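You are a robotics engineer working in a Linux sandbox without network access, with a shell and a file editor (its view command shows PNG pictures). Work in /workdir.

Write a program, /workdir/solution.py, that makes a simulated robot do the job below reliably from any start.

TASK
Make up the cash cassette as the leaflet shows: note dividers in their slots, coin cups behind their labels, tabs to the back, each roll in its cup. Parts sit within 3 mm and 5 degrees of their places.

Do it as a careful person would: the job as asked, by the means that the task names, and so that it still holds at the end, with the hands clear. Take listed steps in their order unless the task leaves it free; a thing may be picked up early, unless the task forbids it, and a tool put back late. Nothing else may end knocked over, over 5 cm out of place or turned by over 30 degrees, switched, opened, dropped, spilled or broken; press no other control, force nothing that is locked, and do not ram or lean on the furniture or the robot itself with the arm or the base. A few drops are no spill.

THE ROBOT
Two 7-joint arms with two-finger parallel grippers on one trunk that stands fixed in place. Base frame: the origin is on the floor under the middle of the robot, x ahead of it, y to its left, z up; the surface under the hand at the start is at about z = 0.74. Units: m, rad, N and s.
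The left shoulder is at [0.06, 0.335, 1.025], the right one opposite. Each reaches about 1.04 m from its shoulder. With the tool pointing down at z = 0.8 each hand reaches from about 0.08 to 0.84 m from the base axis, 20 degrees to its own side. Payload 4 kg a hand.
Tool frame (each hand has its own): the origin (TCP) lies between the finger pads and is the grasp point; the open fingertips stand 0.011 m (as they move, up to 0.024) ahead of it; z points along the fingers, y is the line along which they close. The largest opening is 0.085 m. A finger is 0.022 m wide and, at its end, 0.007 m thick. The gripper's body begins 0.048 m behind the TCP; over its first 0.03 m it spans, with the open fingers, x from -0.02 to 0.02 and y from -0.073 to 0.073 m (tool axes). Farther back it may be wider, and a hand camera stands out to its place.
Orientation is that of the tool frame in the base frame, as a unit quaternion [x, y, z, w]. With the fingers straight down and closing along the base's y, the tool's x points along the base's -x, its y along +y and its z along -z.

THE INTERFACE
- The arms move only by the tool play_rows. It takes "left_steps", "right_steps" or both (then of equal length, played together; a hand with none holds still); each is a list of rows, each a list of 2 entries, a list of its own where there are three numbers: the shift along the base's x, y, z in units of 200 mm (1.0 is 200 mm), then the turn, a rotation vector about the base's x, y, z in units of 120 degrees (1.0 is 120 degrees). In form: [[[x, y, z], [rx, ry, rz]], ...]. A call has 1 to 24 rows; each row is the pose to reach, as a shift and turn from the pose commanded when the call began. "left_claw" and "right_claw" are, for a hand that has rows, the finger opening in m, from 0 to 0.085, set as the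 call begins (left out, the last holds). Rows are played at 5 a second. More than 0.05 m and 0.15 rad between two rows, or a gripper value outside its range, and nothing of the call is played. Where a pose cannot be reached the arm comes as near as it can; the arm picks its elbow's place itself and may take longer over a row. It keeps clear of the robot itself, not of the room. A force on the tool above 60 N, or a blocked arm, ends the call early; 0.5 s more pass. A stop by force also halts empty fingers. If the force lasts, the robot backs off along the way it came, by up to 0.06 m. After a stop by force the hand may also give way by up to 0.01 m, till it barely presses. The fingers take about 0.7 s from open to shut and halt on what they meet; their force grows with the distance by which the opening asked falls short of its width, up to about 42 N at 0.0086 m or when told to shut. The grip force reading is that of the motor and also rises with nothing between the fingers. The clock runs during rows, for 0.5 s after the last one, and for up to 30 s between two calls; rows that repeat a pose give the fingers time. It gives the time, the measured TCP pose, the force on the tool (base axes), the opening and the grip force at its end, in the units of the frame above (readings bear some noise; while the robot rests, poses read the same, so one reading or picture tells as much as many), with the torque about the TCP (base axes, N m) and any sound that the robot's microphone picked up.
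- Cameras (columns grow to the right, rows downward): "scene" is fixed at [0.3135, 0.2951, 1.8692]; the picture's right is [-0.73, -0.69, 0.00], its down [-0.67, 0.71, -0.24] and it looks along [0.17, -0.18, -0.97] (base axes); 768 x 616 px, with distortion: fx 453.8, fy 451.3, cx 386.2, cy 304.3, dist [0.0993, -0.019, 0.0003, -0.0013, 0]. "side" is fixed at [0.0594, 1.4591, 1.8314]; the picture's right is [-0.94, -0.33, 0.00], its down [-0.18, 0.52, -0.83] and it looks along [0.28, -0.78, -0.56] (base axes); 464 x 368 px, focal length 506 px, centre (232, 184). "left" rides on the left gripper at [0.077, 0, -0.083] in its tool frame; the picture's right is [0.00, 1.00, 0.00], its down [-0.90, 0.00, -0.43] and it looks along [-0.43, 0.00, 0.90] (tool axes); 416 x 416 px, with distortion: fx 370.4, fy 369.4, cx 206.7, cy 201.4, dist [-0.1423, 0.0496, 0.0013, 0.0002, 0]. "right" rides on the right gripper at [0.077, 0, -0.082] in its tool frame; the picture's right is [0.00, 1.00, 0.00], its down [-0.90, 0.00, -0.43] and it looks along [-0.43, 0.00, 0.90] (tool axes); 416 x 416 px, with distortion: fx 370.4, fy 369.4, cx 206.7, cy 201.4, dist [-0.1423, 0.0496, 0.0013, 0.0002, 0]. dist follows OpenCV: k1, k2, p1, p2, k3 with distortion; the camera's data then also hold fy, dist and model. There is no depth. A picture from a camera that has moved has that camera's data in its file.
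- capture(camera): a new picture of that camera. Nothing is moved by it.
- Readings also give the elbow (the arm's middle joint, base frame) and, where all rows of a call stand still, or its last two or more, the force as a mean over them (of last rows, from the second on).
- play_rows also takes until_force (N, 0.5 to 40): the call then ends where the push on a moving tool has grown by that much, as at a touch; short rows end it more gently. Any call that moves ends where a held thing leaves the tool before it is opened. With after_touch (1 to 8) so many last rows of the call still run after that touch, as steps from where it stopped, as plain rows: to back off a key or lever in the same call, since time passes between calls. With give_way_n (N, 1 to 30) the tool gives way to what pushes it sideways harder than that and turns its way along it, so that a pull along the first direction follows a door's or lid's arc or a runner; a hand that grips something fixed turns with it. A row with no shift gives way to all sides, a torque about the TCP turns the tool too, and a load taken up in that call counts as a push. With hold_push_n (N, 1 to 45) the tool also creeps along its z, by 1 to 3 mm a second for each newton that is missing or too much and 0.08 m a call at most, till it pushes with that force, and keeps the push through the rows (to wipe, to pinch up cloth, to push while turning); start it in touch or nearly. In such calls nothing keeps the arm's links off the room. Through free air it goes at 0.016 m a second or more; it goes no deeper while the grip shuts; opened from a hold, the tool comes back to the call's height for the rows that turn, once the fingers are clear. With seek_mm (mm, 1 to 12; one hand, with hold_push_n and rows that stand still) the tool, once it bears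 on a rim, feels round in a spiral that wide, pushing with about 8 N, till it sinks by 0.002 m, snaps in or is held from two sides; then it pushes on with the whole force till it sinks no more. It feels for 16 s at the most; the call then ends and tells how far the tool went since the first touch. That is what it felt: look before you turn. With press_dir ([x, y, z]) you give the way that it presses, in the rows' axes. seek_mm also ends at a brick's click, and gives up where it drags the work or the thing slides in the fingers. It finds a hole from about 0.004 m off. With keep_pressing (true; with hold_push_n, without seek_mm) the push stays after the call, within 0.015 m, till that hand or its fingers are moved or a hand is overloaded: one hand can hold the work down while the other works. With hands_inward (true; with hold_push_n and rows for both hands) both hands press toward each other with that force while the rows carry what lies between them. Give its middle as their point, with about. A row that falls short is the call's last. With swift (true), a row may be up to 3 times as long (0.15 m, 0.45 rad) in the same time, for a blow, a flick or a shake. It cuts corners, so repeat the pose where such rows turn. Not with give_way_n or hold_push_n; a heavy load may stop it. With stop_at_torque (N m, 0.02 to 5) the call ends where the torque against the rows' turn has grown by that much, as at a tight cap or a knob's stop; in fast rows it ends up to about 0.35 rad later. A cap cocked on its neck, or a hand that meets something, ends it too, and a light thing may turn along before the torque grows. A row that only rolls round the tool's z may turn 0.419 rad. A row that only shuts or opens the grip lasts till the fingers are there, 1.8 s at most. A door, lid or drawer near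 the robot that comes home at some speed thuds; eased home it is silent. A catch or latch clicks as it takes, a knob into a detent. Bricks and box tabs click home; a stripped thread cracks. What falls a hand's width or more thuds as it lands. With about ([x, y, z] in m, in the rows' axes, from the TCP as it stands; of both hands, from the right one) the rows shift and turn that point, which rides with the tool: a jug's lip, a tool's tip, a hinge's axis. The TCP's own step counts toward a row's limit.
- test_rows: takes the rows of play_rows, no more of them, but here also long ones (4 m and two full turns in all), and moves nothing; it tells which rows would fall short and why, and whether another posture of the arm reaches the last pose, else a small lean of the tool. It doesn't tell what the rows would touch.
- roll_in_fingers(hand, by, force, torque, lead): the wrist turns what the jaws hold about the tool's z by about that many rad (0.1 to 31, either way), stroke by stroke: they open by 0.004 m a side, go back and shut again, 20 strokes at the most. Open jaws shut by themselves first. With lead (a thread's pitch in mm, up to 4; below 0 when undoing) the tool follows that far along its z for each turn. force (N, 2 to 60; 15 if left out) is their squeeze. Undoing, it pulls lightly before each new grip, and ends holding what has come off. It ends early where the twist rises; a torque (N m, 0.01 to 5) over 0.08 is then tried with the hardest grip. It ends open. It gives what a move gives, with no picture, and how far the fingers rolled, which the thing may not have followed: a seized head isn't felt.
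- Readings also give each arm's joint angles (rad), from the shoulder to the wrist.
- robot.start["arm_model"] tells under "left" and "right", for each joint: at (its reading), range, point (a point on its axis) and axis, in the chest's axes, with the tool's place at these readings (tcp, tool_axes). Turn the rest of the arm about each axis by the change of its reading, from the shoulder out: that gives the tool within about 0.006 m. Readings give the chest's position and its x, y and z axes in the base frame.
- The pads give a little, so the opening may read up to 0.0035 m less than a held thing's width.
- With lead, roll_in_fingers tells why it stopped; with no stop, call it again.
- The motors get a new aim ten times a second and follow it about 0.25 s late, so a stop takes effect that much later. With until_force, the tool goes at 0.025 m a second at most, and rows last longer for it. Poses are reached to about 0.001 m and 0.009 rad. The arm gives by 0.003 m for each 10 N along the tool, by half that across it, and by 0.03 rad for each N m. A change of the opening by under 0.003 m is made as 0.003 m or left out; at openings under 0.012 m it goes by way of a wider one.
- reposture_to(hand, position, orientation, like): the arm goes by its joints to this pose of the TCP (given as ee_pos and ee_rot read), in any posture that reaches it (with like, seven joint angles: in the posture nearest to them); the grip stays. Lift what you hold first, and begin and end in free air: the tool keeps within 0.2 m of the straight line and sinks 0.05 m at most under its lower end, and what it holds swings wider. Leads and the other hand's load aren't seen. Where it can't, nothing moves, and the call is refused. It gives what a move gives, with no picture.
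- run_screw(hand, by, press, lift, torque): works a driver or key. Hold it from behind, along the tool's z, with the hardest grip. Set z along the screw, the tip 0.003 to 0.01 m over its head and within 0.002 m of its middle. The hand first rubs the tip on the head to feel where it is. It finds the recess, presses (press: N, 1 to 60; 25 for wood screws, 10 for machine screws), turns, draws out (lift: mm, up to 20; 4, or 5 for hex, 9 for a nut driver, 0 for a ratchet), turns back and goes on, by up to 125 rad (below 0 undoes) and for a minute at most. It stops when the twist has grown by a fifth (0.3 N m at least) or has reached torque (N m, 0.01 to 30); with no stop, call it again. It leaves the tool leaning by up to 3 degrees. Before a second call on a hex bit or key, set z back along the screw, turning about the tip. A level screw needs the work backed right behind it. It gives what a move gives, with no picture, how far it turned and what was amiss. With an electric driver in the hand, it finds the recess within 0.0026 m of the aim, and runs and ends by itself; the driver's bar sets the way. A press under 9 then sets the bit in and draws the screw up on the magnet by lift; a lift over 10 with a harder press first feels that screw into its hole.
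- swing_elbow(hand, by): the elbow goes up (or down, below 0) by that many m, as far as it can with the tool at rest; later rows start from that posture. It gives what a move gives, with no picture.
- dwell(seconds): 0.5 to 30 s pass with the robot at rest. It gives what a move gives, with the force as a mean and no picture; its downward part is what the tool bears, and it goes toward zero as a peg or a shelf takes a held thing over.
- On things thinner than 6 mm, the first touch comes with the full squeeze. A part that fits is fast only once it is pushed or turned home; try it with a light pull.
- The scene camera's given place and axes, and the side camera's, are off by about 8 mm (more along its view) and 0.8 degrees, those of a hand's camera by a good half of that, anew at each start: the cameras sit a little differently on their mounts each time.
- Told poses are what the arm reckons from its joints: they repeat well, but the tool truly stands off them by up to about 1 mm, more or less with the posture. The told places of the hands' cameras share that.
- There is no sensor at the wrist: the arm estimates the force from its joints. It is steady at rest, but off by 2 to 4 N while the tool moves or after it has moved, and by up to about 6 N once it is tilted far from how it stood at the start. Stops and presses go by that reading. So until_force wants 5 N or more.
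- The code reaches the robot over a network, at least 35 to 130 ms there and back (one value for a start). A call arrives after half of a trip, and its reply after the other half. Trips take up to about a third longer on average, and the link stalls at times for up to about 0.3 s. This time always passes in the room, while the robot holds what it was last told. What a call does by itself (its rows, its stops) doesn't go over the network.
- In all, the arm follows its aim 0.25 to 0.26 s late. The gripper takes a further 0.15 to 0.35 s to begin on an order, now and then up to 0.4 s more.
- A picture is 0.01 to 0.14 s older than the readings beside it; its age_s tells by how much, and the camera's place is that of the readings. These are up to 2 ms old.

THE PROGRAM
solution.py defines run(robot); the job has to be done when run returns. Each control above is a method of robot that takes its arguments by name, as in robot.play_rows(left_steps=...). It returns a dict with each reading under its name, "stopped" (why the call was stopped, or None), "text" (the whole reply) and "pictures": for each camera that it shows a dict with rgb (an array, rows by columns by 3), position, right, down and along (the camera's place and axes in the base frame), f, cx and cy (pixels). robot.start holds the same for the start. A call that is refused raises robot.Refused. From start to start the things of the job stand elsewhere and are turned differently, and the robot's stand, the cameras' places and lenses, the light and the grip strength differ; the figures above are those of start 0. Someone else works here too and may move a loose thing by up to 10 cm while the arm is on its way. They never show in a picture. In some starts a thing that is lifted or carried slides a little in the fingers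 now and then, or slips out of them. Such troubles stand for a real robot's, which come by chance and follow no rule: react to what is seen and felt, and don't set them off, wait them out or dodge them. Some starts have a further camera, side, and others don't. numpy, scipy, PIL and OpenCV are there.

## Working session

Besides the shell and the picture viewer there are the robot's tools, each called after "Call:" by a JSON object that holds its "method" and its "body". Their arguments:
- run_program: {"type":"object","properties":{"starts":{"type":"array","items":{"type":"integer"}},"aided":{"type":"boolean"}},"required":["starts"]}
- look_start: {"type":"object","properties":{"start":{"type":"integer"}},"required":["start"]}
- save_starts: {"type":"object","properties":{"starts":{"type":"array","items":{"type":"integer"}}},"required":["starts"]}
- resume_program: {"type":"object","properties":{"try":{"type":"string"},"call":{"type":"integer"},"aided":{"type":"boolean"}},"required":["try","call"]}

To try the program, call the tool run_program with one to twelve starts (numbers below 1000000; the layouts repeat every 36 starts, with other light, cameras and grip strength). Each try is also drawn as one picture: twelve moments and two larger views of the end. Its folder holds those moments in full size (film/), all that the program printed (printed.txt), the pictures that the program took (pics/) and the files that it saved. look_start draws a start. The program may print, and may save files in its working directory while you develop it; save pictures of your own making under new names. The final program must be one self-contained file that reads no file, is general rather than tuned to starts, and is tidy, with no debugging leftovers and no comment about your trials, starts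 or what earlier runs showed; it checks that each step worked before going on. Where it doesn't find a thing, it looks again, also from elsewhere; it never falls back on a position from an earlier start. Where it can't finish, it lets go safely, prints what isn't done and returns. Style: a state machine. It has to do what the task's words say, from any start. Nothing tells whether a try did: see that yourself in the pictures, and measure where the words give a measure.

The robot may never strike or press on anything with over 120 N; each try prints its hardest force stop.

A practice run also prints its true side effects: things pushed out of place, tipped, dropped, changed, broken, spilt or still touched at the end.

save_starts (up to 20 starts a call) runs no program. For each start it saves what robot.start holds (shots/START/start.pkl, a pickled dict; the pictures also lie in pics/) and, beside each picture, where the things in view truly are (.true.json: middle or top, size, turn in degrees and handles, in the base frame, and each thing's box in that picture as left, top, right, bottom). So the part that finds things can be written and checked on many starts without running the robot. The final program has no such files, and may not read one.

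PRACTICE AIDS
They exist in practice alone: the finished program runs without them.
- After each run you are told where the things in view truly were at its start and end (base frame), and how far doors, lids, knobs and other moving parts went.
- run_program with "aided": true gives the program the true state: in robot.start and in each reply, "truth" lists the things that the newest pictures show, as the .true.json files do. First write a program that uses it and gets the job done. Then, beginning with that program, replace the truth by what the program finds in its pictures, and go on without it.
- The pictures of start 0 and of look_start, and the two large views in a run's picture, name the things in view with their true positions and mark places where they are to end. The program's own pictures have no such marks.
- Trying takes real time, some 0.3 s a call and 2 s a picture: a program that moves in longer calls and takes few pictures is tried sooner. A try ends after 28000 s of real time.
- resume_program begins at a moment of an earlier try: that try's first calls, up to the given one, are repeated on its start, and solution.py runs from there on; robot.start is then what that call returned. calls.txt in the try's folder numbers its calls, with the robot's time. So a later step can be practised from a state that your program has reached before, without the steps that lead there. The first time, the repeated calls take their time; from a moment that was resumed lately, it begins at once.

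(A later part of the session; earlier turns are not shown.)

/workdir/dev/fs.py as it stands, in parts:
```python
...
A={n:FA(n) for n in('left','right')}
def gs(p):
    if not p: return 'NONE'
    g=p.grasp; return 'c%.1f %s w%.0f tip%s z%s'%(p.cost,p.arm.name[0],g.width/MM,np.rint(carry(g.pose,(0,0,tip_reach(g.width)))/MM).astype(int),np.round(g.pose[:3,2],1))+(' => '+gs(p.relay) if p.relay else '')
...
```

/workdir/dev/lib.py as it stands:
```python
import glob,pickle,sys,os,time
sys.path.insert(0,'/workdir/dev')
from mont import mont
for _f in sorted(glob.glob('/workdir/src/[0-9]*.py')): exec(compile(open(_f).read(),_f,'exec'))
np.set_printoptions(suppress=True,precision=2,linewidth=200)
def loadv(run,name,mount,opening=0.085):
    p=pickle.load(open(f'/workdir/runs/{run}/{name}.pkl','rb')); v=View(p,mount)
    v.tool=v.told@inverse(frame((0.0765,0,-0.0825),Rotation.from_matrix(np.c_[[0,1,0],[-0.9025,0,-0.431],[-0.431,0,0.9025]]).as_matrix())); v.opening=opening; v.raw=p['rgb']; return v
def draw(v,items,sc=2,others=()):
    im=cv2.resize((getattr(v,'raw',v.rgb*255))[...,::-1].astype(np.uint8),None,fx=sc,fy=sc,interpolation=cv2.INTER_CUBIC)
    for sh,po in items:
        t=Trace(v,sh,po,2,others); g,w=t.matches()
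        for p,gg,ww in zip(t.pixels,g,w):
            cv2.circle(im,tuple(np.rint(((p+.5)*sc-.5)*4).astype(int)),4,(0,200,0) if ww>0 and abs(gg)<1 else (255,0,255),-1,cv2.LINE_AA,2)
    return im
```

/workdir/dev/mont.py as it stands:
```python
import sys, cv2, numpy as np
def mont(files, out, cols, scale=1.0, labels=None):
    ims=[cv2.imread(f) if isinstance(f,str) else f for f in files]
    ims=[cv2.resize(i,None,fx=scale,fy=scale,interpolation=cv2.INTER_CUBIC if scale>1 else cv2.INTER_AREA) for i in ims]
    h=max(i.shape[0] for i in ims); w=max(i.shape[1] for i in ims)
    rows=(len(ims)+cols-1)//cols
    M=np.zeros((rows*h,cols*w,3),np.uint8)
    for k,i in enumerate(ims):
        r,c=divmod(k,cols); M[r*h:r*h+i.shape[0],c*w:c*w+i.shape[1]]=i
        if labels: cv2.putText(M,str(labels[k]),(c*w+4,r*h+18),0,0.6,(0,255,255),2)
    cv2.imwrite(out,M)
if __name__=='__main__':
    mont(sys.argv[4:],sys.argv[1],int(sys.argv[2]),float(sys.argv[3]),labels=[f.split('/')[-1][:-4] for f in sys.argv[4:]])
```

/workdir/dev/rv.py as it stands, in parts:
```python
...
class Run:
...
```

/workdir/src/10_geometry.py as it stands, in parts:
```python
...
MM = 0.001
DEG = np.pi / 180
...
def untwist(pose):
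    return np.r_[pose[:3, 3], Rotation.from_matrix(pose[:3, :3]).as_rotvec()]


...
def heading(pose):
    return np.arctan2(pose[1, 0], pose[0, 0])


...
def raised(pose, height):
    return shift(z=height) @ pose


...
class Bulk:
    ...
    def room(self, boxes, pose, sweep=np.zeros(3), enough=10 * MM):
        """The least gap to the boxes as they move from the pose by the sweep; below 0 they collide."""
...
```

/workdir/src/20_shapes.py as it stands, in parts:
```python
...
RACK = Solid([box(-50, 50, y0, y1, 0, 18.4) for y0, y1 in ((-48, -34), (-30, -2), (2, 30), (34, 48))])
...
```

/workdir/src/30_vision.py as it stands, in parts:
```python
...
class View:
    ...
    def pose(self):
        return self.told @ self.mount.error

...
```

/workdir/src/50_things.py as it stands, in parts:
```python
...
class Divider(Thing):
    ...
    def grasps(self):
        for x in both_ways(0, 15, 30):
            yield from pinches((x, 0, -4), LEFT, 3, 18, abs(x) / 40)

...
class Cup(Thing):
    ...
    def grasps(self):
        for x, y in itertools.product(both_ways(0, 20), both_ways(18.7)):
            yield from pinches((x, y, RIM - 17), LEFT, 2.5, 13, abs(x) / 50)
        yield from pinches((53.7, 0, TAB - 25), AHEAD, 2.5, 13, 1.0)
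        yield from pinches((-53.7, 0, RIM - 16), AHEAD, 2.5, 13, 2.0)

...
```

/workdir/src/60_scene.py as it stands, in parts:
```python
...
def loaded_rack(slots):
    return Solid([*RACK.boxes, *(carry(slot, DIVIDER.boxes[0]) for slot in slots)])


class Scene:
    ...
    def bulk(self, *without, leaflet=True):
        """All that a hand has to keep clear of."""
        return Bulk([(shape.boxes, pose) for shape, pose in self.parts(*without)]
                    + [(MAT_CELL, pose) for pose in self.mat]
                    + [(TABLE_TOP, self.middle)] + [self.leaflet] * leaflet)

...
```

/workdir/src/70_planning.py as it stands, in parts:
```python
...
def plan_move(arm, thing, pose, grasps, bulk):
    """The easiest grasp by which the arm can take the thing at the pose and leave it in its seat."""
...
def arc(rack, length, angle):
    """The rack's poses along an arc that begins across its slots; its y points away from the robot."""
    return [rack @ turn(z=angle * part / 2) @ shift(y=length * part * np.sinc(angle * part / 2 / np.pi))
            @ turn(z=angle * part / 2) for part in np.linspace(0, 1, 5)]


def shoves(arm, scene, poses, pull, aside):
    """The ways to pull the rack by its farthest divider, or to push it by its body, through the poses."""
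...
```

```bash
cd /workdir; cat src/80*
```

```text
# ---------------------------------------------------------------- the state machine

class State(Enum):
    SET_UP = auto()
    CHOOSE = auto()
    FIND = auto()
    HUNT = auto()
    PLAN = auto()
    PULL_RACK = auto()
    DRAG = auto()
    GRASP = auto()
    CARRY = auto()
    HAND_OVER = auto()
    ALIGN = auto()
    LOWER = auto()
    SET_DOWN = auto()
    CHECK = auto()
    RETURN_RACK = auto()
    INSPECT = auto()
    FINISH = auto()
    DONE = auto()


MOST_TRIES = 12
SIDESTEPS = np.array([0, 0, 0.7, -0.7, 1.4, -1.4]) * MM  # for each attempt at a seat
IN_SEAT = np.array([6 * MM, 3 * MM, 0, 0, 0, 3 * DEG])
CASSETTE_SPOTS = [(0.58, 0.0), (0.5, 0.15), (0.5, -0.15), (0.66, 0.0)]
CALIBRATION_VIEWS = [  # x and y of the spot on the cassette, distance, spin, pitch
    (-0.08, 0.06, 0.28, 70, 0), (-0.08, 0.06, 0.26, 0, 0), (-0.08, 0.06, 0.28, -100, 0),
    (-0.08, -0.06, 0.22, 0, 30), (0.04, 0.06, 0.26, 0, 30)]
SEARCH_SPOTS = {"left": [(0.0, 0.36), (0.12, 0.36), (-0.08, 0.5), (0.1, 0.55), (-0.08, 0.25), (0.0, 0.05)],
                "right": [(-0.04, -0.32), (0.17, -0.31), (-0.06, -0.47), (0.12, -0.48), (0.05, -0.22), (0.0, -0.05)]}


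class Job:
    def __init__(self, robot):
        readings = dict(robot.start)
        self.robot = robot
        self.arms = {name: Arm(robot, name, readings) for name in ("left", "right")}
        self.arm = self.arms["right"]
        self.scene = self.thing = self.plan = self.shove = self.drag = None
        self.views = []               # in which the thing was last found
        self.grip = None              # the tool's pose in the frame of the thing that it holds
        self.blocked = self.inspections = self.pushes = 0

    def run(self):
        state = State.SET_UP
        while state is not State.DONE:
            state = getattr(self, "on_" + state.name.lower())()

    # ------------------------------------------------------------ moving and looking

    def other(self, arm):
        return self.arms["left" if arm.name == "right" else "right"]

    def travel(self, arm, goal, height=CLEAR_HEIGHT, **options):
        """Go up, across and down, round the front of the leaflet."""
        start, end = at_least(arm.pose, height), at_least(goal, height)
        return arm.move(start, *(round_leaflet(arm, self.scene, start, end) if self.scene else []), end, goal, **options)

    def park(self, arm):
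        if apart(arm.pose, arm.rest)[0] > 0.02:
            self.travel(arm, arm.rest)
        if arm.is_twisted():
            arm.straighten(arm.rest)

    def use(self, arm):
        self.park(self.other(arm))
        self.arm = arm

    def look_at(self, arm, target, distance, slant=(0, 5), spin=0):
        """A picture from about that far, the line of sight turned from plumb by so many degrees about x and y."""
        bulk = Bulk([self.scene.leaflet, (hand_boxes(WIDE), self.other(arm).pose)])
        options = [(abs(aside) / 15 + abs(ahead) / 25 + abs(more) / 60 + farther / 0.05,
                    arm.viewpoint(target, distance + farther, turn(*np.add(slant, (aside, -ahead)) * DEG)
                                  @ attitude((spin + more) * DEG, PLUMB)))
                   for aside, ahead, more, farther in itertools.product(
                       (0, 10, -10), range(-20, 41, 10), (0, 30, -30), (0, 0.05, 0.12))]
        poses = [pose for _, pose in sorted(options, key=lambda option: option[0] + arm.strain(option[1]))]
        pose = next((pose for pose in poses if bulk.room(
            hand_boxes(WIDE), raised(pose, -0.03), UP * 0.09, enough=0.02) > 0.015), poses[0])
        if not near(arm.pose, pose, 0.01, 3 * DEG):
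            self.travel(arm, pose, claw=WIDE)
        view = arm.look()
        view.cover(hand_boxes(self.other(arm).opening), self.other(arm).pose)
        return view

    def survey(self, thing, spot, distance=0.27):
        """Look at a spot from three sides, for the thing and whatever else lies there."""
        aside = spot[1] - self.scene.middle[1, 3]
        self.use(self.other(self.arm) if aside * self.arm.side < -0.12 else self.arm)
        self.views = [self.look_at(self.arm, np.r_[spot[:2], TABLE + 0.025], distance, slant)
                      for slant in ((-21, 12), (0, -20), (21, 12))]
        return self.scene.survey(self.views, thing)

    def search(self, arm, things, distance=0.43):
        """Look over the table from one spot after another until none of the things is missing."""
        for x, y in SEARCH_SPOTS[arm.name]:
            if any(thing.missing for thing in things):
                self.use(arm)
                self.scene.update(self.look_at(arm, carry(self.scene.middle, (x, y, 0.02)), distance), things)

    def calibrate_camera(self, arm):
        """Find the cassette, and by views of it how the hand's camera sits; gives its pose and the views."""
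        for x, y in CASSETTE_SPOTS:
            self.travel(arm, arm.viewpoint(np.array([x, y, TABLE + 0.02]), 0.46, attitude(0, PLUMB)), claw=WIDE)
            views = [arm.look()]
            cassette = find_cassette(views[0])
            if cassette is None:
                continue
            cassette = on_table(cassette)
            for x, y, distance, spin, pitch in CALIBRATION_VIEWS:
                spot = carry(cassette, (x, y * arm.side, 0.02))
                self.travel(arm, arm.viewpoint(spot, distance, attitude(spin * DEG * arm.side, pitch * DEG)))
                views.append(arm.look())
            span = np.array([20 * MM, 20 * MM, 10 * MM, 0, 0, 1.5 * DEG])
            fits = [locate([view], CASSETTE, cassette, span, slack=FREE) for view in views]
            for _ in range(2):
                cassette = calibrate(views, [fit.pose for fit in fits])
                fits = [refine([view], CASSETTE, cassette, FREE) for view in views]
            if np.median([refine([view], CASSETTE, cassette, SNUG / 10).quality for view in views]) > 0.55:
                arm.mount.white = white_of(views[0], cassette)
                return cassette, views
            arm.mount.error = np.eye(4)
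        return None, []

    def look_for_leaflet(self, arm):
        for sides, slant in (((0.1, -0.02), 45), ((0.2, 0.1), 35), ((-0.02, -0.14), 35)):
            if self.scene.find_leaflet([self.look_at(arm, carry(self.scene.middle, (0.34, y, 0.17)), 0.52, (0, -slant))
                                        for y in sides]):
                return

    def look_at_seat(self, aside=0):
        """A picture from the working hand, and one from the side; none where the cassette isn't found."""
        helper = self.other(self.arm)
        side = self.look_at(helper, np.r_[self.thing.seat[:2, 3], TABLE + 0.065], 0.31 + 0.07 * aside,
                            (-47 * helper.side, -15 * aside), 90 * helper.side)
        views = [self.arm.look(), side]
        return views if self.scene.follow_cassette(*views) else []

    # ------------------------------------------------------------ holding

    def holds(self, plan=None):
        plan = plan or self.plan
        return max(plan.grasp.width - 5 * MM, 0.8 * MM) < plan.arm.opening < plan.grasp.width + 3 * MM

    def measure_grip(self, views, looseness=1):
        """See where the thing sits in the fingers; it slides mostly in the plane of the pads."""
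        thing, across = self.thing, np.abs(self.grip[:3, 1]) > 0.7
        span = np.r_[10 * MM * ~across, 10 * DEG * across]
        play = np.r_[1.5 * MM * across, 0.8 * DEG * ~across] * looseness
        thing.pose = self.arm.pose @ inverse(self.grip)
        poses = [thing.pose @ turn(x=skew * DEG) for skew in (both_ways(0, 8, 16, 24) if self.plan.grasp.grope else [0])]
        fit = thing.fit(views, poses, span, self.scene.parts(thing), 3, play)
        if fit.quality < 0.7:
            fit = max(fit, thing.fit(views, poses, span * 2.5, self.scene.parts(thing), 5, play), key=lambda fit: fit.quality)
        if fit.quality > 0.5:
            thing.pose, self.grip = fit.pose, inverse(fit.pose) @ self.arm.pose
        return fit.quality > 0.5

    def let_go(self, back=UP * 0.02):
        self.arm.set_fingers(self.plan.grasp.opening)
        clear = frame(back) @ self.arm.pose
        self.arm.move(clear, at_least(clear, CLEAR_HEIGHT + 0.02), pace=STEADY)

    # ------------------------------------------------------------ the states

    def on_set_up(self):
        for arm in self.arms.values():
            arm.straighten(arm.rest)
        for arm in self.arms.values():
            self.use(arm)
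            cassette, views = self.calibrate_camera(arm)
            if cassette is None:
                return State.FINISH
            if not self.scene:
                self.scene = Scene(cassette, read_labels(views, cassette))
                self.look_for_leaflet(arm)
            self.search(arm, [thing for thing in self.scene.things if thing.hand == arm.name])
        return State.CHOOSE

    def on_choose(self):
        """Take the things in the leaflet's order; one that can't be got at waits for the others of its kind."""
        last = self.thing
        if isinstance(last, Roll) and last.seated and last.centrings < 3 and np.linalg.norm(last.way_to_middle()) > 2.3 * MM:
            last.centrings += 1
            self.drag = plan_drag([self.arms[last.hand]], last, last.way_to_middle(), self.scene.bulk(last))
            return State.DRAG if self.drag else State.CHOOSE
        undone = [thing for thing in self.scene.things if not thing.seated]
        if not undone or any(thing.tries >= MOST_TRIES for thing in undone):
            return State.RETURN_RACK
        self.thing = min((thing for thing in undone if type(thing) is type(undone[0])), key=lambda thing: thing.postponed)
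        self.thing.tries += 1
        return State.HUNT if self.thing.stray else State.FIND

    def on_find(self):
        """Look for a thing that is expected to rest as it was laid out."""
        scene, thing, arm = self.scene, self.thing, self.arms[self.thing.hand]
        for distance in (0.43, 0.43, 0.33):
            self.search(arm, [thing], distance)
            if not thing.missing:
                self.use(arm)
                self.views = [self.look_at(arm, thing.middle(thing.pose), 0.24)]
                scene.update(self.views[0], [other for other in scene.things if not other.seated
                                             and (other.pose is None or apart(other.pose, thing.pose)[0] < 0.2)])
            if not thing.missing:
                return State.PLAN
        return State.HUNT

    def on_hunt(self):
        """Look for a thing that may lie anyhow: where it was last seen, round there, then everywhere."""
        scene, thing = self.scene, self.thing
        scene.racked.pop(thing, None)
        thing.stray = True
        spots = [carry(scene.middle, (x, y, 0)) for x, y in itertools.product((-0.07, 0.07, 0.2), np.arange(-4, 5) * 0.15)]
        looks = [(spot, 0.3) for spot in spots]
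        if thing.pose is not None:
            last = thing.middle(thing.pose)
            looks = [(last, 0.27), (last, 0.36)] + sorted(looks, key=lambda look: np.linalg.norm(look[0] - last))
        for spot, distance in looks:
            self.survey(thing, spot, distance)
            if not thing.missing and (distance > 0.27 or np.linalg.norm((thing.middle(thing.pose) - spot)[:2]) > 0.06):
                self.survey(thing, thing.middle(thing.pose))
            if not thing.missing:
                return State.CHOOSE if thing.seated else State.PLAN
        thing.tries += MOST_TRIES // 2
        return State.CHOOSE

    def on_plan(self):
        scene, thing, arms = self.scene, self.thing, [self.arm, self.other(self.arm)]
        if not scene.is_barred(thing):
            self.plan = None if thing.stray else plan_move(self.arm, thing, thing.pose, thing.grasps(), scene.bulk(thing))
            if not self.plan and thing in scene.racked:
                self.shove = plan_pull(self.arm, scene)
                if self.shove:
                    return State.PULL_RACK
            self.plan = self.plan or plan_recovery(arms, thing, scene)
            if self.plan:
                thing.pose = self.plan.pose
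                return State.GRASP
            self.drag = None if thing in scene.racked else plan_freeing(arms, thing, scene)
            if self.drag:
                return State.DRAG
        thing.postponed += 1
        return State.CHOOSE

    def drive_rack(self, shove):
        start = shove.path[0]
        self.travel(self.arm, raised(start, HOVER), claw=shove.opening)
        if self.arm.feel(start):
            self.arm.feel(*shove.path[1:], force=15.0)
        self.scene.move_rack(on_table(self.arm.pose @ inverse(shove.path[-1]) @ shove.end))
        back = self.arm.pose @ inverse(shove.path[1]) @ start
        self.arm.move(back, at_least(back, CLEAR_HEIGHT), pace=STEADY)
        self.scene.follow_rack(self.look_at(self.arm, self.scene.rack[:3, 3], 0.27))

    def on_pull_rack(self):
        self.drive_rack(self.shove)
        return State.CHOOSE

    def on_drag(self):
        thing, arm, tool = self.thing, self.drag.arm, self.drag.tool
        self.use(arm)
        if self.travel(arm, raised(tool, HOVER), CLEAR_HEIGHT + 0.06, claw=0.0) and arm.feel(raised(tool, 5 * MM)):
            arm.feel(raised(tool, -10 * MM), pace=CREEP)
            pressed = raised(arm.pose, -1.5 * MM)
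            arm.move(pressed, pace=CREEP)
            arm.feel(frame(self.drag.stroke + unit(self.drag.stroke) * MM) @ pressed, pace=CREEP, force=15.0)
        arm.move(raised(arm.pose, 5 * MM), at_least(arm.pose, CLEAR_HEIGHT + 0.02), pace=STEADY)
        if thing.seated:
            arm.set_fingers(WIDE)
            return State.CHECK
        thing.stray = True
        return State.CHOOSE

    def look_again(self):
        """From just above the thing, correct its pose; False where it doesn't lie as it was thought to."""
        scene, thing, last = self.scene, self.thing, self.arm.look()
        shape, poses, others, span = thing.shape, thing.rivals(thing.pose), scene.parts(thing), FLAT * 0.3
        if thing.stray:
            poses, span = [thing.pose], FREE * thing.freedom * 0.15
        if thing in scene.racked:
            shape, poses, others = loaded_rack(scene.racked.values()), [scene.rack], scene.parts(RACK, *scene.racked)
        fits = [locate([*self.views, last], shape, pose, span, others) for pose in poses]
        fit = max(fits, key=lambda fit: fit.quality)
        if refine([last], shape, fit.pose, SNUG / 2, others).quality < 0.45 - 0.04 * (thing.tries - 1):
            return False
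        thing.pose = fit.pose @ inverse(poses[0]) @ thing.pose
        return fit is fits[0]

    def on_grasp(self):
        thing, plan = self.thing, self.plan
        arm, grasp = plan.arm, plan.grasp
        self.use(arm)
        if not self.travel(arm, frame(plan.back) @ plan.tool, CLEAR_HEIGHT + 0.06 * thing.stray, claw=grasp.opening):
            thing.misgrasps.append(plan.tool)
            return State.CHOOSE
        if not self.look_again():
            return State.CHOOSE
        tool = thing.pose @ grasp.pose
        if arm.feel(frame(plan.back * 0.8) @ tool, tool) or apart(arm.pose, tool)[0] < grasp.spare:
            if grasp.grope:
                arm.feel(tool @ shift(z=grasp.grope), pace=CREEP)
            arm.set_fingers(0.0)
            if self.holds():
                self.grip, self.blocked = inverse(thing.pose) @ arm.pose, 0
                return State.CARRY
        self.let_go(plan.back)
        thing.misgrasps.append(tool)
        thing.stray = thing.stray or len(thing.misgrasps) > 1 + (thing in self.scene.racked)
        return State.CHOOSE

    def on_carry(self):
        arm, thing, relay = self.arm, self.thing, self.plan.relay
        route = plan_route(arm, self.scene, thing, self.grip, [[relay.pose]] if relay else thing.routes(thing.seat))
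        if relay:
            route.append(relay.pose @ self.grip)
        self.scene.racked.pop(thing, None)
        if arm.feel(raised(arm.pose, 0.02), force=20.0) and arm.move(*route, pace=STEADY, swift=True) and self.holds():
            return State.HAND_OVER if relay else State.ALIGN
        if self.holds():
            thing.misgrasps.append(self.plan.tool)
        return State.SET_DOWN

    def on_hand_over(self):
        giver, thing, relay = self.arm, self.thing, self.plan.relay
        taker, hover = relay.arm, shift(z=-HOVER)
        self.travel(taker, relay.tool @ hover @ hover, claw=relay.grasp.opening)
        for _ in range(5):
            views = [giver.look(), taker.look()]
            for view, arm in zip(views, (taker, giver)):
                view.cover(hand_boxes(arm.opening), arm.pose)
            if not (self.holds() and self.measure_grip(views, 3)):
                break
            tool = thing.pose @ relay.grasp.pose
            if near(taker.pose, tool @ hover, 6 * MM, 5 * DEG) and taker.feel(tool @ hover, tool):
                taker.set_fingers(0.0)
                if self.holds(relay):
                    self.let_go((thing.pose @ inverse(self.plan.pose))[:3, :3] @ self.plan.back * 1.5)
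                    self.use(taker)
                    self.plan, self.grip = relay, relay.grasp.pose
                    return State.CARRY
                taker.set_fingers(relay.grasp.opening)
            taker.move(tool @ hover, pace=STEADY)
        taker.move(taker.pose @ hover, pace=STEADY)
        self.use(giver)
        return State.SET_DOWN

    def way_in(self):
        """The tool's poses from above the seat down to where the thing is let go."""
        thing = self.thing
        height = release_height(self.scene.bulk(thing), grasping_boxes(self.plan.grasp), thing.seat @ self.grip, 0.1)
        height = np.clip(height, 0.5 * MM, thing.drop + 6 * MM)
        steps = thing.entry(self.blocked)
        return [thing.seat @ shift(y=SIDESTEPS[self.blocked]) @ step @ self.grip
                for step in (at_least(steps[0], height + 3 * MM), *steps[1:], shift(*steps[-1][:2, 3], height))]

    def on_align(self):
        arm = self.arm
        for look in range(4):
            views = self.look_at_seat(look // 2)
            if not self.holds():
                return State.SET_DOWN
            if not views:
                continue
            seen = self.measure_grip(views)
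            mouth = self.way_in()[0]
            if np.linalg.norm((mouth - arm.pose)[:2, 3]) > 0.05:
                return State.CARRY
            there = near(arm.pose, mouth, 2 * MM, 2 * DEG)
            arm.feel(at_least(arm.pose, mouth[2, 3]), at_least(mouth, arm.pose[2, 3]), mouth)
            if there and seen:
                break
        return State.LOWER if views else State.SET_DOWN

    def on_lower(self):
        arm, (mouth, *steps, last) = self.arm, self.way_in()
        if self.holds() and (not steps or (arm.feel(steps[0], pace=CREEP) and arm.move(*steps[1:], pace=CREEP))):
            arm.feel(last, pace=CREEP * 1.5)
        if not self.holds():
            return State.SET_DOWN
        if arm.pose[2, 3] < max(last[2, 3] + 3 * MM, (self.thing.seat @ self.grip)[2, 3] + 11 * MM):
            self.let_go()
            return State.CHECK
        self.blocked += 1
        if self.blocked == len(SIDESTEPS):
            return State.SET_DOWN
        arm.move(at_least(arm.pose, mouth[2, 3] + 8 * MM), pace=SLOW)
        return State.ALIGN

    def on_set_down(self):
        """The thing has slipped out, or can't be brought farther: then it is lowered till it rests."""
        arm, thing = self.arm, self.thing
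        if self.holds():
            arm.feel(raised(arm.pose, TABLE - thing.foot(arm.pose @ inverse(self.grip))))
        thing.pose, thing.missing, thing.stray = arm.pose @ inverse(self.grip), True, True
        self.let_go()
        return State.CHOOSE

    def on_check(self):
        thing = self.thing
        thing.pose, thing.stray, thing.seated = thing.seat, False, False
        views = self.look_at_seat()
        if views:
            fit = thing.fit(views, thing.rivals(thing.seat), IN_SEAT, self.scene.parts(thing), 1, SNUG / 2)
            fit = thing.proven(views, fit, self.scene.parts(thing))
            if fit.quality > 0.75 and thing.tint(views, fit.pose) > thing.coloured / 2:
                thing.pose = fit.pose
                thing.seated = thing.is_home()
        return State.CHOOSE if thing.seated else State.HUNT

    def on_return_rack(self):
        scene = self.scene
        if scene.rack is None or self.pushes == 3 or rack_astray(scene, scene.rack) < 0.5:
            return State.INSPECT
        self.pushes += 1
        self.use(self.arms["right"])
        scene.follow_rack(self.look_at(self.arm, scene.rack[:3, 3], 0.27))
        shove = plan_push(self.arm, scene)
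        if shove:
            self.drive_rack(shove)
        return State.RETURN_RACK

    def on_inspect(self):
        """Look once more at all that has been seated."""
        self.inspections += 1
        seated = unseen = [thing for thing in self.scene.things if thing.seated]
        while unseen:
            group = [thing.seat[:3, 3] for thing in unseen if apart(thing.seat, unseen[0].seat)[0] < 0.135]
            seen = self.survey(unseen[0], np.mean(group, 0), 0.29)
            unseen = [thing for thing in unseen if thing not in seen]
        return State.FINISH if self.inspections == 3 or all(thing.seated for thing in seated) else State.CHOOSE

    def on_finish(self):
        for arm in (self.arm, self.other(self.arm)):
            self.park(arm)
        undone = [thing.name for thing in self.scene.things if not thing.seated] if self.scene else ["everything"]
        print("Not done: " + ", ".join(undone) if undone else "The cassette is made up.")
        return State.DONE


def run(robot):
    Job(robot).run()
```

```bash
cd /workdir/dev; ls; cat hook.py; cat fs.py; cat rv.py; cat ed.py; cat lg
```

```text
ba.py
base.py
build.sh
cal.pkl
cal.py
cal2.pkl
col.py
dbg.py
det.py
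drop.py
ed.py
fs.py
geo.py
geo2.py
hook.py
lay.pkl
lay.py
leaf.py
lg
lib.py
mont.py
noplan.py
orth2.py
ortho.py
reg.py
rv.py
sim.py
t.py
t2.py
tri.py


# ================= development hooks
import pickle as _pk, time as _time, traceback as _tb
np.set_printoptions(suppress=True,precision=1,linewidth=200)
_log=open('log.txt','w',buffering=1); _N={'view':0,'call':0,'job':None,'truth':None}
def LOG(*a): print(*a,file=_log)
_NAMES=dict(zip(COINS,['one cent','two cent','five cent','ten cent','twenty cent','fifty cent','one euro','two euro']))
def _six(p): return untwist(p)/[MM,MM,MM,DEG,DEG,DEG]
def _truths(thing):
    n='note divider' if isinstance(thing,Divider) else _NAMES[thing.name.rsplit(' ',1)[0]]+' '+thing.name.rsplit(' ',1)[1]
    return [t for t in _N['truth'] or [] if t['name']==n] or [t for t in _N.get('last',{}).values() if t['name']==n]
def _vs_truth(thing,pose):
    T=_N['truth']
    if not T or pose is None: return ''
    n='note divider' if isinstance(thing,Divider) else _NAMES[thing.name.rsplit(' ',1)[0]]+' '+thing.name.rsplit(' ',1)[1]
    c=carry(pose,thing.shape.bounds.mean(0)); T=[t for t in T if t['name']==n]
    if not T: return ''
    t=min(T,key=lambda t:np.linalg.norm(c-t['centre']))
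    return 'err%s yaw%.0f tilt%s'%((c-t['centre'])/MM,wrap(heading(pose)/DEG-t['yaw']-90*(n[0]!='n'),thing.turns*10),t['tilt'])
class _Robot:
    def __init__(s,r): s._r=r; s.start=r.start; s.Refused=r.Refused
    def __getattr__(s,n):
        f=getattr(s._r,n)
        def g(**k):
            _N['call']+=1
            try: o=f(**k)
            except s.Refused as e: LOG('   REFUSED',n,e); raise
            if o.get('truth'): _N['truth']=o['truth']; _N.setdefault('last',{}).update({t['name']:t for t in o['truth']})
            if n=='capture': _N['pic']=o['pictures'][k['camera']]
            elif o.get('stopped') or 'reach' in o['text'] or 'sound' in o['text'].lower() or 'heard' in o['text'].lower():
                LOG('   #%d'%_N['call'],'STOP',o.get('stopped'),'|',' '.join(l for l in o['text'].split('\n') if not l.startswith(('left_','right_','chest','time_s')))[:300])
            if n=='reposture_to': LOG('   reposture',k['hand'])
            return o
        return g
def _wrap(cls,name,after):
    f=getattr(cls,name)
    def g(self,*a,**k):
        r=f(self,*a,**k); after(self,r,*a,**k); return r
    setattr(cls,name,g)
def _a_look(arm,v):
    _N['view']+=1; v.n=_N['view']; p=dict(_N['pic']); rgb=p.pop('rgb')
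    cv2.imwrite('v%03d.jpg'%v.n,np.asarray(rgb)[...,::-1],[cv2.IMWRITE_JPEG_QUALITY,97,cv2.IMWRITE_JPEG_SAMPLING_FACTOR,cv2.IMWRITE_JPEG_SAMPLING_FACTOR_444])
    _N.setdefault('views',{})[v.n]=dict(pic=p,tool=arm.pose,opening=arm.opening,arm=arm.name,truth=_N['truth'],call=_N['call'])
_wrap(Arm,'look',_a_look)
def _a_feel(arm,r,*goals,**k):
    if not r: LOG('   feel stop: off',(arm.pose[:3,3]-goals[-1][:3,3])/MM,'F',arm.read('contact_force'),'w %.1f'%(arm.opening/MM))
_wrap(Arm,'feel',_a_feel)
_wrap(Arm,'set_fingers',lambda arm,r,o:LOG('   fingers %.0f: w %.1f f %.0f F'%(o/MM,arm.opening/MM,arm.read('grip_force')),arm.read('contact_force')))
def _a_fit(t,fit,views,poses,span,others,guesses=1,play=0.):
    J=_N['job']; pose=poses[0]
    if J.thing is t and not t.missing and _N['state'] not in ('hunt','inspect'):
        LOG('   fit v%d q%.2f s%.2f tint%.2f d'%(views[0].n,fit.quality,fit.share,t.tint(views,fit.pose)),_six(inverse(pose)@fit.pose),_vs_truth(t,fit.pose))
        _N.setdefault('fits',[]).append(dict(views=[(v.n,v.told,v.covers) for v in views],name=t.name,start=pose,pose=fit.pose,span=span,play=play,q=fit.quality,state=_N['state'],seat=t.seat,cassette=J.scene.cassette,grasp=J.plan and J.plan.grasp.pose,poses={x.name:x.pose for x in J.scene.things},rack=J.scene.rack))
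_wrap(Thing,'fit',_a_fit)
_wrap(Scene,'_sight_cassette',lambda s,f,v:LOG('   %s v%d q%.2f'%('anchor' if f.quality>.55 else 'WEAK CASSETTE',v.n,f.quality),_six(inverse(s.middle)@f.pose)))
_wrap(Scene,'follow_rack',lambda s,r,v:LOG('   rack v%d'%v.n,[d.missing for d in s.racked][:1],None if s.rack is None else _six(s.rack)[[0,1,5]],[_vs_truth(d,d.pose) for d in s.racked][:1]))
_wrap(Scene,'update',lambda s,r,v,things:any(t.missing for t in things) and LOG('   update v%d missing'%v.n,[t.name for t in things if t.missing]))
def _a_cal(J,r,arm):
    LOG('   cal',arm.name,None if r[0] is None else _six(r[0])[[0,1,5]],_six(arm.mount.error),np.round(arm.mount.white*100),r[0] is not None and read_labels(r[1],r[0]))
_wrap(Job,'calibrate_camera',_a_cal)
def _gs(p):
    g=p.grasp; return '%s w%.0f tip%s z%s'%(p.arm.name[0],g.width/MM,np.rint(carry(g.pose,(0,0,tip_reach(g.width)))/MM).astype(int),np.round(g.pose[:3,2],1))
def _snap(s): return dict(poses={x.name:x.pose for x in s.things},flags={x.name:(x.missing,x.stray,x.seated) for x in s.things},racked=[x.name for x in s.racked],rack=s.rack,cassette=s.cassette,middle=s.middle,mat=list(s.mat),leaflet=s.leaflet)
_survey0=Scene.survey
def _survey(s,V,w):
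    d=dict(name=w.name,views=[v.n for v in V],before=_snap(s)); r=_survey0(s,V,w); d['after']=_snap(s); _N.setdefault('drops',[]).append(d)
    for t in r:
        if t is w or d['before']['flags'][t.name]!=d['after']['flags'][t.name]:
            LOG('   survey v%d'%V[0].n,t.name,'MISSING' if t.missing else ('seated' if t.seated else 'stray %s up%s'%(np.rint(carry(inverse(s.cassette),t.middle(t.pose))/MM),t.pose[2,:3]))+' q%.2f '%refine(V,t.shape,t.pose,FREE*1e-3,s.parts(t),(2,)).quality+_vs_truth(t,t.pose).split(' yaw')[0])
    return r
Scene.survey=_survey
def _state(name):
    f=getattr(Job,name)
    def g(J):
        t=_time.process_time(); c=_N['call']; _N['state']=name[3:]
        r=f(J); x=''
        if name=='on_choose' and r in(State.FIND,State.HUNT): LOG('%s try %d #%d t%.0f'%(J.thing.name.upper(),J.thing.tries,c,J.arm.readings['time_s']))
        if J.thing: _N.setdefault('story',{}).setdefault(J.thing.name,[]).append(name[3:]+'>'+r.name)
        if name=='on_plan' and r is State.GRASP:
            x=_gs(J.plan)+(' => '+_gs(J.plan.relay) if J.plan.relay else '')+' cost%.1f'%J.plan.cost
        if name=='on_set_up' and J.scene: x='\n      '.join(['']+[t.name+' '+_vs_truth(t,t.pose) for t in J.scene.things if _vs_truth(t,t.pose)])
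        if name=='on_set_up' and J.scene: _N['setup']=_snap(J.scene); LOG('   leaflet',J.scene.leaflet[0] is LEAFLET,_six(inverse(J.scene.middle)@J.scene.leaflet[1]@turn(y=-LEAFLET_LEAN))[[0,1,5]])
        if name=='on_drag': x='stroke%s'%(J.drag.stroke/MM)
        if name=='on_check' and J.thing.pose is not None: x='off %.1f mm %.1f deg'%tuple(np.array(J.thing.off_seat())/(MM,DEG))
        if name in('on_lower','on_carry'): x='F%s w%.1f'%(J.arm.read('contact_force'),J.arm.opening/MM)+(' TWISTED %s'%J.arm.read('joint angles') if J.arm.is_twisted() else '')
        if name not in('on_choose','on_release'): LOG(' %s>%s #%d cpu%.1f'%(name[3:],r.name,_N['call'],_time.process_time()-t),x)
        if name=='on_choose' and J.thing and STOP_AT and J.thing.name==STOP_AT: return State.RETURN_RACK
        return r
    setattr(Job,name,g)
for _n in [n for n in dir(Job) if n.startswith('on_')]: _state(_n)
STOP_AT=None
_CODE={'carry>SET_DOWN':'d','align>SET_DOWN':'a','lower>SET_DOWN':'l','hand_over>SET_DOWN':'X','hand_over>CARRY':'H','grasp>CHOOSE':'g','plan>CHOOSE':'N','check>HUNT':'c','lower>ALIGN':'b','pull_rack>CHOOSE':'p','pull_rack>PLAN':'P','find>HUNT':'F','hunt>CHOOSE':'.','drag>CHOOSE':'n','drag>CHECK':'m'}
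#EXTRA
def run(robot):
    J=None
    try:
        J=_N['job']=Job(_Robot(robot)); J.run()
    except Exception:
        LOG(_tb.format_exc()); print(_tb.format_exc()[-400:])
    if J and J.scene: print('t%.0f'%J.arm.readings['time_s'],'; '.join(n.replace(' note divider','D').replace(' ','')+':'+w for n,e in _N.get('story',{}).items() for w in [''.join(_CODE.get(k,'') for k in e)] if w))
    _pk.dump(dict(setup=_N.get('setup'),drops=_N.get('drops'),views=_N.get('views'),fits=_N.get('fits'),cassette=J.scene and J.scene.cassette,mounts={n:(a.mount.error,a.mount.white) for n,a in J.arms.items()}),open('data.pkl','wb'))
from rv import *
NM=dict(zip(COINS,['one cent','two cent','five cent','ten cent','twenty cent','fifty cent','one euro','two euro']))
class FA(Arm):
    def __init__(s,n): s.name=n; s.side=1 if n=='left' else -1
A={n:FA(n) for n in('left','right')}
def gs(p):
    if not p: return 'NONE'
    g=p.grasp; return 'c%.1f %s w%.0f tip%s z%s'%(p.cost,p.arm.name[0],g.width/MM,np.rint(carry(g.pose,(0,0,tip_reach(g.width)))/MM).astype(int),np.round(g.pose[:3,2],1))+(' => '+gs(p.relay) if p.relay else '')
def case(R,n,when='before'):
    d=[d for d in R.d['drops'] if d['views'][0]==n][0]; e=d[when]
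    sc=Scene(e['cassette'],range(8)); sc.middle=e['middle']; sc.rack=sc.rack_home=e['rack']; sc.mat=e['mat']
    from sim import LF; sc.leaflet=e.get('leaflet') or (LEAFLET,sc._leaflet_at(*np.array(LF[int(R.dir.split('start')[1])%36])*(MM,MM,DEG)))
    for x in sc.things: x.pose=e['poses'][x.name]; x.missing,x.stray,x.seated=e['flags'][x.name]
    sc.racked={x:p for x,p in sc.racked.items() if x.name in e['racked']}
    return sc,[t for t in sc.things if t.name==d['name']][0],[R.view(n) for n in d['views']]
def truth(t,V):
    n='note divider' if isinstance(t,Divider) else NM[t.name.rsplit(' ',1)[0]]+' '+t.name.rsplit(' ',1)[1]
    return [x for x in V[-1].truth or [] if x['name']==n]
def err(t,V,pose):
    return min([np.linalg.norm(t.middle(pose)-x['centre'])/MM for x in truth(t,V)] or [-1])
if __name__=='__main__':
    ims=[];L=[]
    for a in sys.argv[4:]:
        s,n,ks=(a+':012').split(':')[:3]; R=Run(sys.argv[1]+'_start'+s); sc,t,V=case(R,int(n),'after')
        for k in ks: ims.append(draw(V[int(k)],[] if t.missing else [(t.shape,t.pose)],1,sc.parts(t))); L.append(a)
    mont(ims,'/workdir/view/a.png',int(sys.argv[2]),float(sys.argv[3]),L)
from lib import *
class Run:
    def __init__(s,name):
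        s.dir=glob.glob(f'/workdir/runs/{name}')[0]; s.d=pickle.load(open(s.dir+'/data.pkl','rb')); s.m={}
        for h,(e,w) in s.d['mounts'].items(): m=Mount(); m.error,m.white=e,w; s.m[h]=m
        s.cas=s.d['cassette']
    def view(s,n,told=None,covers=None):
        e=s.d['views'][n]; p=dict(e['pic']); p['rgb']=cv2.imread(s.dir+'/v%03d.jpg'%n)[...,::-1]
        v=View(p,s.m[e['arm']],e['tool'],e['opening']); v.raw=p['rgb']; v.n=n; v.truth=e['truth']; v.tool=e['tool']; v.opening=e['opening']
        if told is not None: v.told,v.covers=told,covers
        return v
    def scene(s,f):
        sc=Scene(f.get('cassette',s.cas),range(8)); sc.rack=f['rack']
        for t in sc.things: t.pose=f['poses'][t.name]; t.missing=t.pose is None
        return sc
    def fit(s,n):
        f=[f for f in s.d['fits'] if n in [v[0] for v in f['views']]]
        if not f: return None
        f=f[-1]; sc=s.scene(f); t=[t for t in sc.things if t.name==f['name']][0]
        return f,sc,t,[s.view(*v) for v in f['views']]
if __name__=='__main__':
    R=Run(sys.argv[1]); cols,scale=int(sys.argv[2]),float(sys.argv[3]); ims=[]
    for a in sys.argv[4:]:
        n=int(a.rstrip('r')); x=None if a.endswith('r') else R.fit(n)
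        if x: f,sc,t,V=x; ims.append(draw([v for v in V if v.n==n][0],[(t.shape,f['pose'])],scale,sc.parts(t)))
        else: ims.append(draw(R.view(n),[],scale))
    mont(ims,'/workdir/view/a.png',cols,1,labels=sys.argv[4:])
def sub(p,*pairs):
    p='/workdir/src/'+p; s=open(p).read()
    for a,b in zip(pairs[::2],pairs[1::2]):
        assert a in s,(p,a)
        s=s.replace(a,b)
    open(p,'w').write(s)
def between(p,a,b,new):
    p='/workdir/src/'+p; s=open(p).read(); i=s.index(a); j=s.index(b,i+1) if b else len(s)
    open(p,'w').write(s[:i]+new+s[j:])
#!/bin/bash
# usage: lg run from to
cat /workdir/runs/$1/log.txt | sed 's/  */ /g; s/\[ /[/g; s/ \]/]/g; s/stopped in row//; s/the force on the tool changed.*/force/; s/the held thing left.*/LEFT THE TOOL/; s/ cpu0\.[0-9]//' | cut -c1-${W:-150} | grep -v -E "find>PLAN|grasp>CARRY|align>LOWER|fingers [1-9]|^ [0-9a-z ]* (cup|roll|divider) err|${X:-anchor}" | awk -v a="$2" -v b="$3" '$0~a{p=1} p&&b!=""&&$0~b{exit} p{print}'
```

```bash
cd /workdir/dev; cat sim.py; cat noplan.py; cat lib.py; cat drop.py
```

```text
from lib import *
L=pickle.load(open('/workdir/dev/lay.pkl','rb'))
class Fake:
    def __init__(s,S): s.start=S
    def capture(s,camera): return s.start
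S=pickle.load(open(f'/workdir/shots/0/start.pkl','rb'))
arms={h:Arm(Fake(S),h,dict(S)) for h in('left','right')}
import json
def truth(k):
    T={}
    for f in glob.glob(f'/workdir/shots/{k}/pics/*.true.json'):
        for t in json.load(open(f))['things']: T[t['name'],tuple(t['centre'])]=t
    return list(T.values())
N=['one cent','two cent','five cent','ten cent','twenty cent','fifty cent','one euro','two euro']
def make(k):
    T=truth(k); c=L[k][0][:3,3].copy()
    fix={2:(-.145,-.07),5:(-.13,0),8:(-.07,-.01),26:(-.13,-.01),33:(-.08,-.01),14:(-.02,-.01)}.get(k,(0,0)); c[:2]+=fix
    c[0]=min((.5786,.6286,.6786),key=lambda x:abs(x-c[0]))
    sc=Scene(shift(c[0],c[1],TABLE),range(8))
    D=sorted([t for t in T if t['name']=='note divider'],key=lambda t:t['centre'][0])
    sc.rack=sc.rack_home=shift(*np.mean([d['centre'][:2] for d in D],0),TABLE)@turn(z=D[0]['yaw']*DEG)
    for d,s in sc.racked.items(): d.pose=sc.rack@s
    for i,n in enumerate(N):
        t=[t for t in T if t['name']==n+' cup']
        if t: sc.things[3+i].pose=shift(*t[0]['centre'][:2],TABLE)@turn(z=(t[0]['yaw']+90)*DEG)
    grid={2:(1,1.5),6:(1,.5),4:(1,-.5),1:(1,-1.5),7:(-1,1.5),3:(-1,.5),0:(-1,-.5),5:(-1,-1.5)}
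    i,t=[(i,t) for i in range(8) for t in T if t['name']==N[i]+' roll'][0]
    M=shift(*t['centre'][:2],TABLE)@turn(z=(t['yaw']+90)*DEG)@shift(-grid[i][0]*.056,-grid[i][1]*.05)
    for i in range(8):
        p=M@shift(grid[i][0]*.056,grid[i][1]*.05); sc.mat.append(p); sc.things[11+i].pose=raised(p,ON_MAT+ROLLS[i].radius)
    sc.leaflet=LEAFLET,sc._leaflet_at(*np.array(LF[k])*(MM,MM,DEG))
    return sc
LF={0:(225,18,-3),1:(234,91,-11),2:(191,178,4),3:(271,-92,15),4:(247,87,8),5:(250,61,0),6:(282,105,-4),7:(252,93,-20),8:(204,85,-10),9:(245,-68,7),10:(263,19,12),11:(269,-63,-12),12:(290,85,-4),13:(269,2,20),14:(208,35,14),15:(241,63,-8),16:(275,40,-12),17:(287,123,3),18:(257,26,18),19:(253,-37,0),20:(252,90,-11),21:(264,-73,-16),22:(221,49,3),23:(205,-31,3),24:(203,72,4),25:(194,104,-5),26:(203,139,-8),27:(266,89,-8),28:(192,22,4),29:(250,40,-4),30:(237,35,7),31:(268,-65,-4),32:(247,69,0),33:(240,29,-4),34:(207,16,-7),35:(258,22,9)}
def desc(t,p):
    if not p: return 'NONE'
    g=p.grasp.pose; tip=carry(g,(0,0,.024))/MM
    return '%.0f,%.0f/p%.0f/s%.0f>%.0f/%.1f'%(tip[0],tip[1],np.arcsin(g[2,0])/DEG,heading(p.pose@g)/DEG,heading(t.seat@g)/DEG,p.cost)
if __name__=='__main__':
  for k in map(int,sys.argv[1:]) if len(sys.argv)>1 else range(36):
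    t0=time.time(); sc=make(k); o=[]
    for t in sc.things:
        if t.pose is None: t.pose=t.seat; continue
        a=arms[t.hand]; p=plan_move(a,t,t.pose,t.grasps(),sc.bulk(t))
        if not p and t in sc.racked:
            s=plan_pull(a,sc)
            if s:
                o.append('PULL %.0f/%.0f'%tuple(np.array(apart(sc.rack,s.end))/(MM,DEG))); sc.rack=s.end
                for d,sl in sc.racked.items(): d.pose=sc.rack@sl
                p=plan_move(a,t,t.pose,t.grasps(),sc.bulk(t))
        if not p or p.cost>(11 if isinstance(t,Roll) else 3.3): o.append(t.name.replace(' ','')[:7]+':'+desc(t,p))
        t.pose=t.seat; sc.racked.pop(t,None)
    if rack_astray(sc,sc.rack)>.5:
        s=plan_push(arms['right'],sc); o.append('PUSH %.1f>%s'%(rack_astray(sc,sc.rack),s and '%.1f'%rack_astray(sc,s.end)))
    print(k,*o,'%.0fs'%(time.time()-t0))
from fs import *
for run in sorted(glob.glob('../runs/'+sys.argv[1])):
    R=Run(run.split('/')[-1]); seen=[]
    for d in R.d['drops']:
        m,st,se=d['after']['flags'][d['name']]; p=d['after']['poses'][d['name']]
        if m or se or any(near(p,q,.008,.3) for q in seen): continue
        seen.append(p); sc,t,V=case(R,d['views'][0],'after')
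        if err(t,V,p)>15: continue
        t0=time.time(); arms=[A['right'],A['left']]; pl=plan_recovery(arms,t,sc)
        if not pl:
            dr=plan_freeing(arms,t,sc); print(run[-7:],d['views'][0],t.name,np.rint(carry(inverse(sc.cassette),t.middle(p))/MM),p[2,:3],'drag',dr and dr.stroke/MM,'%.0fs'%(time.time()-t0))
import glob,pickle,sys,os,time
sys.path.insert(0,'/workdir/dev')
from mont import mont
for _f in sorted(glob.glob('/workdir/src/[0-9]*.py')): exec(compile(open(_f).read(),_f,'exec'))
np.set_printoptions(suppress=True,precision=2,linewidth=200)
def loadv(run,name,mount,opening=0.085):
    p=pickle.load(open(f'/workdir/runs/{run}/{name}.pkl','rb')); v=View(p,mount)
    v.tool=v.told@inverse(frame((0.0765,0,-0.0825),Rotation.from_matrix(np.c_[[0,1,0],[-0.9025,0,-0.431],[-0.431,0,0.9025]]).as_matrix())); v.opening=opening; v.raw=p['rgb']; return v
def draw(v,items,sc=2,others=()):
    im=cv2.resize((getattr(v,'raw',v.rgb*255))[...,::-1].astype(np.uint8),None,fx=sc,fy=sc,interpolation=cv2.INTER_CUBIC)
    for sh,po in items:
        t=Trace(v,sh,po,2,others); g,w=t.matches()
        for p,gg,ww in zip(t.pixels,g,w):
            cv2.circle(im,tuple(np.rint(((p+.5)*sc-.5)*4).astype(int)),4,(0,200,0) if ww>0 and abs(gg)<1 else (255,0,255),-1,cv2.LINE_AA,2)
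    return im
_rng=None
P_DROP={Divider:.7,Cup:.4,Roll:.3}
_move0=Arm.move
def _move(arm,*goals,**k):
    global _rng
    J=_N['job']
    if not k.get('swift') or J.thing.stray: return _move0(arm,*goals,**k)
    if _rng is None: _rng=np.random.default_rng(int(np.asarray(J.robot.start['pictures']['left']['rgb']).sum()))
    if _rng.random()>P_DROP[type(J.thing)]: return _move0(arm,*goals,**k)
    poses=[]
    for a,b in zip((arm.pose,)+goals,goals):
        if not near(a,b,.1*MM,.001): poses+=arm.leg(a,b,STEADY,.25)+[b]
    poses+=poses[-1:]*3; n=int(_rng.integers(0,len(poses)-3))
    for i in range(0,n,24):
        if not arm._play(poses[i:min(i+24,n)],arm.pose,swift=True): return False
    arm._play(poses[n:n+3],arm.pose,claw=min(J.plan.grasp.width+.003,.085),swift=True)
    _move0(arm,raised(arm.pose,.05),claw=J.plan.grasp.opening); arm.set_fingers(0); LOG('   DROP')
    return False
Arm.move=_move
```

```bash
cd /workdir/dev; cp -r ../src /tmp/src_014; cat > t.py <<'E'
from fs import *
def setup(R):
    e=R.d['setup']; sc=Scene(e['cassette'],range(8)); sc.middle=e['middle']; sc.rack=sc.rack_home=e['rack']; sc.mat=e['mat']; sc.leaflet=e['leaflet']
    for x in sc.things: x.pose=e['poses'][x.name]; x.missing,x.stray,x.seated=e['flags'][x.name]
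    return sc
if __name__=='__main__':
    R=Run('014_start30'); sc=setup(R); arm=A['right']
    print(untwist(sc.rack),heading(sc.rack)/DEG, untwist(sc.middle), [np.round(m[:2,3],3) for m in sc.mat], untwist(sc.leaflet[1]))
    for d in sc.racked: print(d.name,d.pose[:3,3],gs(plan_move(arm,d,d.pose,d.grasps(),sc.bulk(d))))
    others, boxes = sc.bulk(RACK, *sc.racked), loaded_rack(sc.racked.values()).boxes
    for length in range(10,121,10):
        row=''
        for angle in range(-60,61,5):
            if abs(angle*DEG)*33>length: row+=' '; continue
            poses=arc(sc.rack,-length*MM,angle*DEG)
            if any(others.room(boxes, raised(pose, 2.5 * MM)) < 2 * MM for pose in poses[1:]): row+='c'; continue
            short = arc(sc.rack, 7 * MM - length*MM, angle*DEG * 0.85)[-1]
            if not all(plan_move(arm, divider, short @ slot, divider.grasps(), others) for divider, slot in reversed(sc.racked.items())): row+='r'; continue
            aside = np.clip(-angle*DEG / (length*MM) * 0.0015, -25 * MM, 25 * MM)
            row+='Y' if list(shoves(arm,sc,poses,True,aside)) else 's'
        print(length,row)
E
python3 t.py; ls ../runs/014_start30 | head -20; W=125 ./lg 014_start30 . | head -40
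```

```text
[ 0.86 -0.4   0.74 -0.   -0.   -1.69] -96.8107159865422 [ 0.68 -0.05  0.74  0.    0.   -0.  ] [array([ 0.57, -0.38]), array([ 0.58, -0.33]), array([ 0.69, -0.35]), array([ 0.56, -0.48]), array([ 0.68, -0.4 ]), array([ 0.67, -0.5 ]), array([ 0.68, -0.45]), array([ 0.83, -0.4 ])] [ 0.9  -0.02  0.74 -0.03  0.52  0.13]
right note divider [ 0.83 -0.4   0.77] NONE
middle note divider [ 0.86 -0.4   0.77] NONE
left note divider [ 0.9  -0.4   0.77] NONE
10          ccccccc         
20       ccccccccccccc      
30   ccccccccccccccccccccc  
40 ccccccccccccccccccccccccc
50 ccccccccccccccccccccccccc
60 ccccccccccccccccccccccccc
70 ccccccccccccccccccccccccc
80 ccccccccccccccccccccccccc
90 ccccccccccccccccccccccccc
100 ccccccccccccccccccccccccc
110 ccccccccccccccccccccccccc
120 ccccccccccccccccccccccccc
calls.txt
data.pkl
film
film.png
log.txt
pics
printed.txt
solution.py
v001.jpg
v002.jpg
v003.jpg
v004.jpg
v005.jpg
v006.jpg
v007.jpg
v008.jpg
v009.jpg
v010.jpg
v011.jpg
v012.jpg
 reposture left
 reposture right
 cal left [678.9 -50.5 -0.1] [-1.7 -4.4 -3.6 0.3 -0.1 -0.5] [98. 98. 95.] [0 1 2 3 4 5 6 7]
 cal right [679.1 -50.2 0.] [1.3 1.7 3.7 -0.6 0.1 -0.1] [100. 99. 96.] [0 1 2 3 4 5 6 7]
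 rack v18 [True] None ['']
 update v18 missing ['right note divider', 'middle note divider', 'left note divider']
 rack v19 [False] [863.6 -400.6 -96.8] ['err[-0.2 0.2 -0.] yaw0 tilt0']
 leaflet True [221.9 34.3 7.5]
 set_up>CHOOSE #39 cpu31.3 
RIGHT NOTE DIVIDER try 1 #39 t105
 rack v20 [False] [864.2 -400.7 -96.9] ['err[0.4 0.1 -0.] yaw0 tilt0']
 plan>CHOOSE #41 
MIDDLE NOTE DIVIDER try 1 #41 t108
 rack v21 [False] [864. -400.7 -96.9] ['err[0.3 0.1 -0.] yaw0 tilt0']
 plan>CHOOSE #43 
LEFT NOTE DIVIDER try 1 #43 t111
 rack v22 [False] [863.8 -400.8 -96.9] ['err[0. 0. -0.] yaw0 tilt0']
 plan>CHOOSE #45 
RIGHT NOTE DIVIDER try 2 #45 t114
 rack v23 [False] [864.2 -400.7 -96.9] ['err[0.4 0.1 -0.] yaw0 tilt0']
 plan>CHOOSE #47 
MIDDLE NOTE DIVIDER try 2 #47 t116
 rack v24 [False] [863.9 -400.9 -96.9] ['err[0.1 -0.1 -0.] yaw0 tilt0']
 plan>CHOOSE #49 
LEFT NOTE DIVIDER try 2 #49 t119
 rack v25 [False] [863.8 -400.8 -96.8] ['err[0. -0. -0.] yaw0 tilt0']
 plan>CHOOSE #51 
RIGHT NOTE DIVIDER try 3 #51 t121
 rack v26 [False] [863.9 -400.6 -96.9] ['err[0.1 0.2 -0.] yaw0 tilt0']
 plan>CHOOSE #53 
MIDDLE NOTE DIVIDER try 3 #53 t124
 rack v27 [False] [863.9 -400.8 -96.8] ['err[0.1 0. -0.] yaw0 tilt0']
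 plan>CHOOSE #55 
LEFT NOTE DIVIDER try 3 #55 t127
 rack v28 [False] [863.9 -401.1 -96.8] ['err[0.1 -0.3 -0.] yaw0 tilt0']
 plan>CHOOSE #57 
RIGHT NOTE DIVIDER try 4 #57 t130
 rack v29 [False] [863.8 -400.7 -96.9] ['err[-0. 0.1 -0.] yaw0 tilt0']
 plan>CHOOSE #59 
MIDDLE NOTE DIVIDER try 4 #59 t134
```

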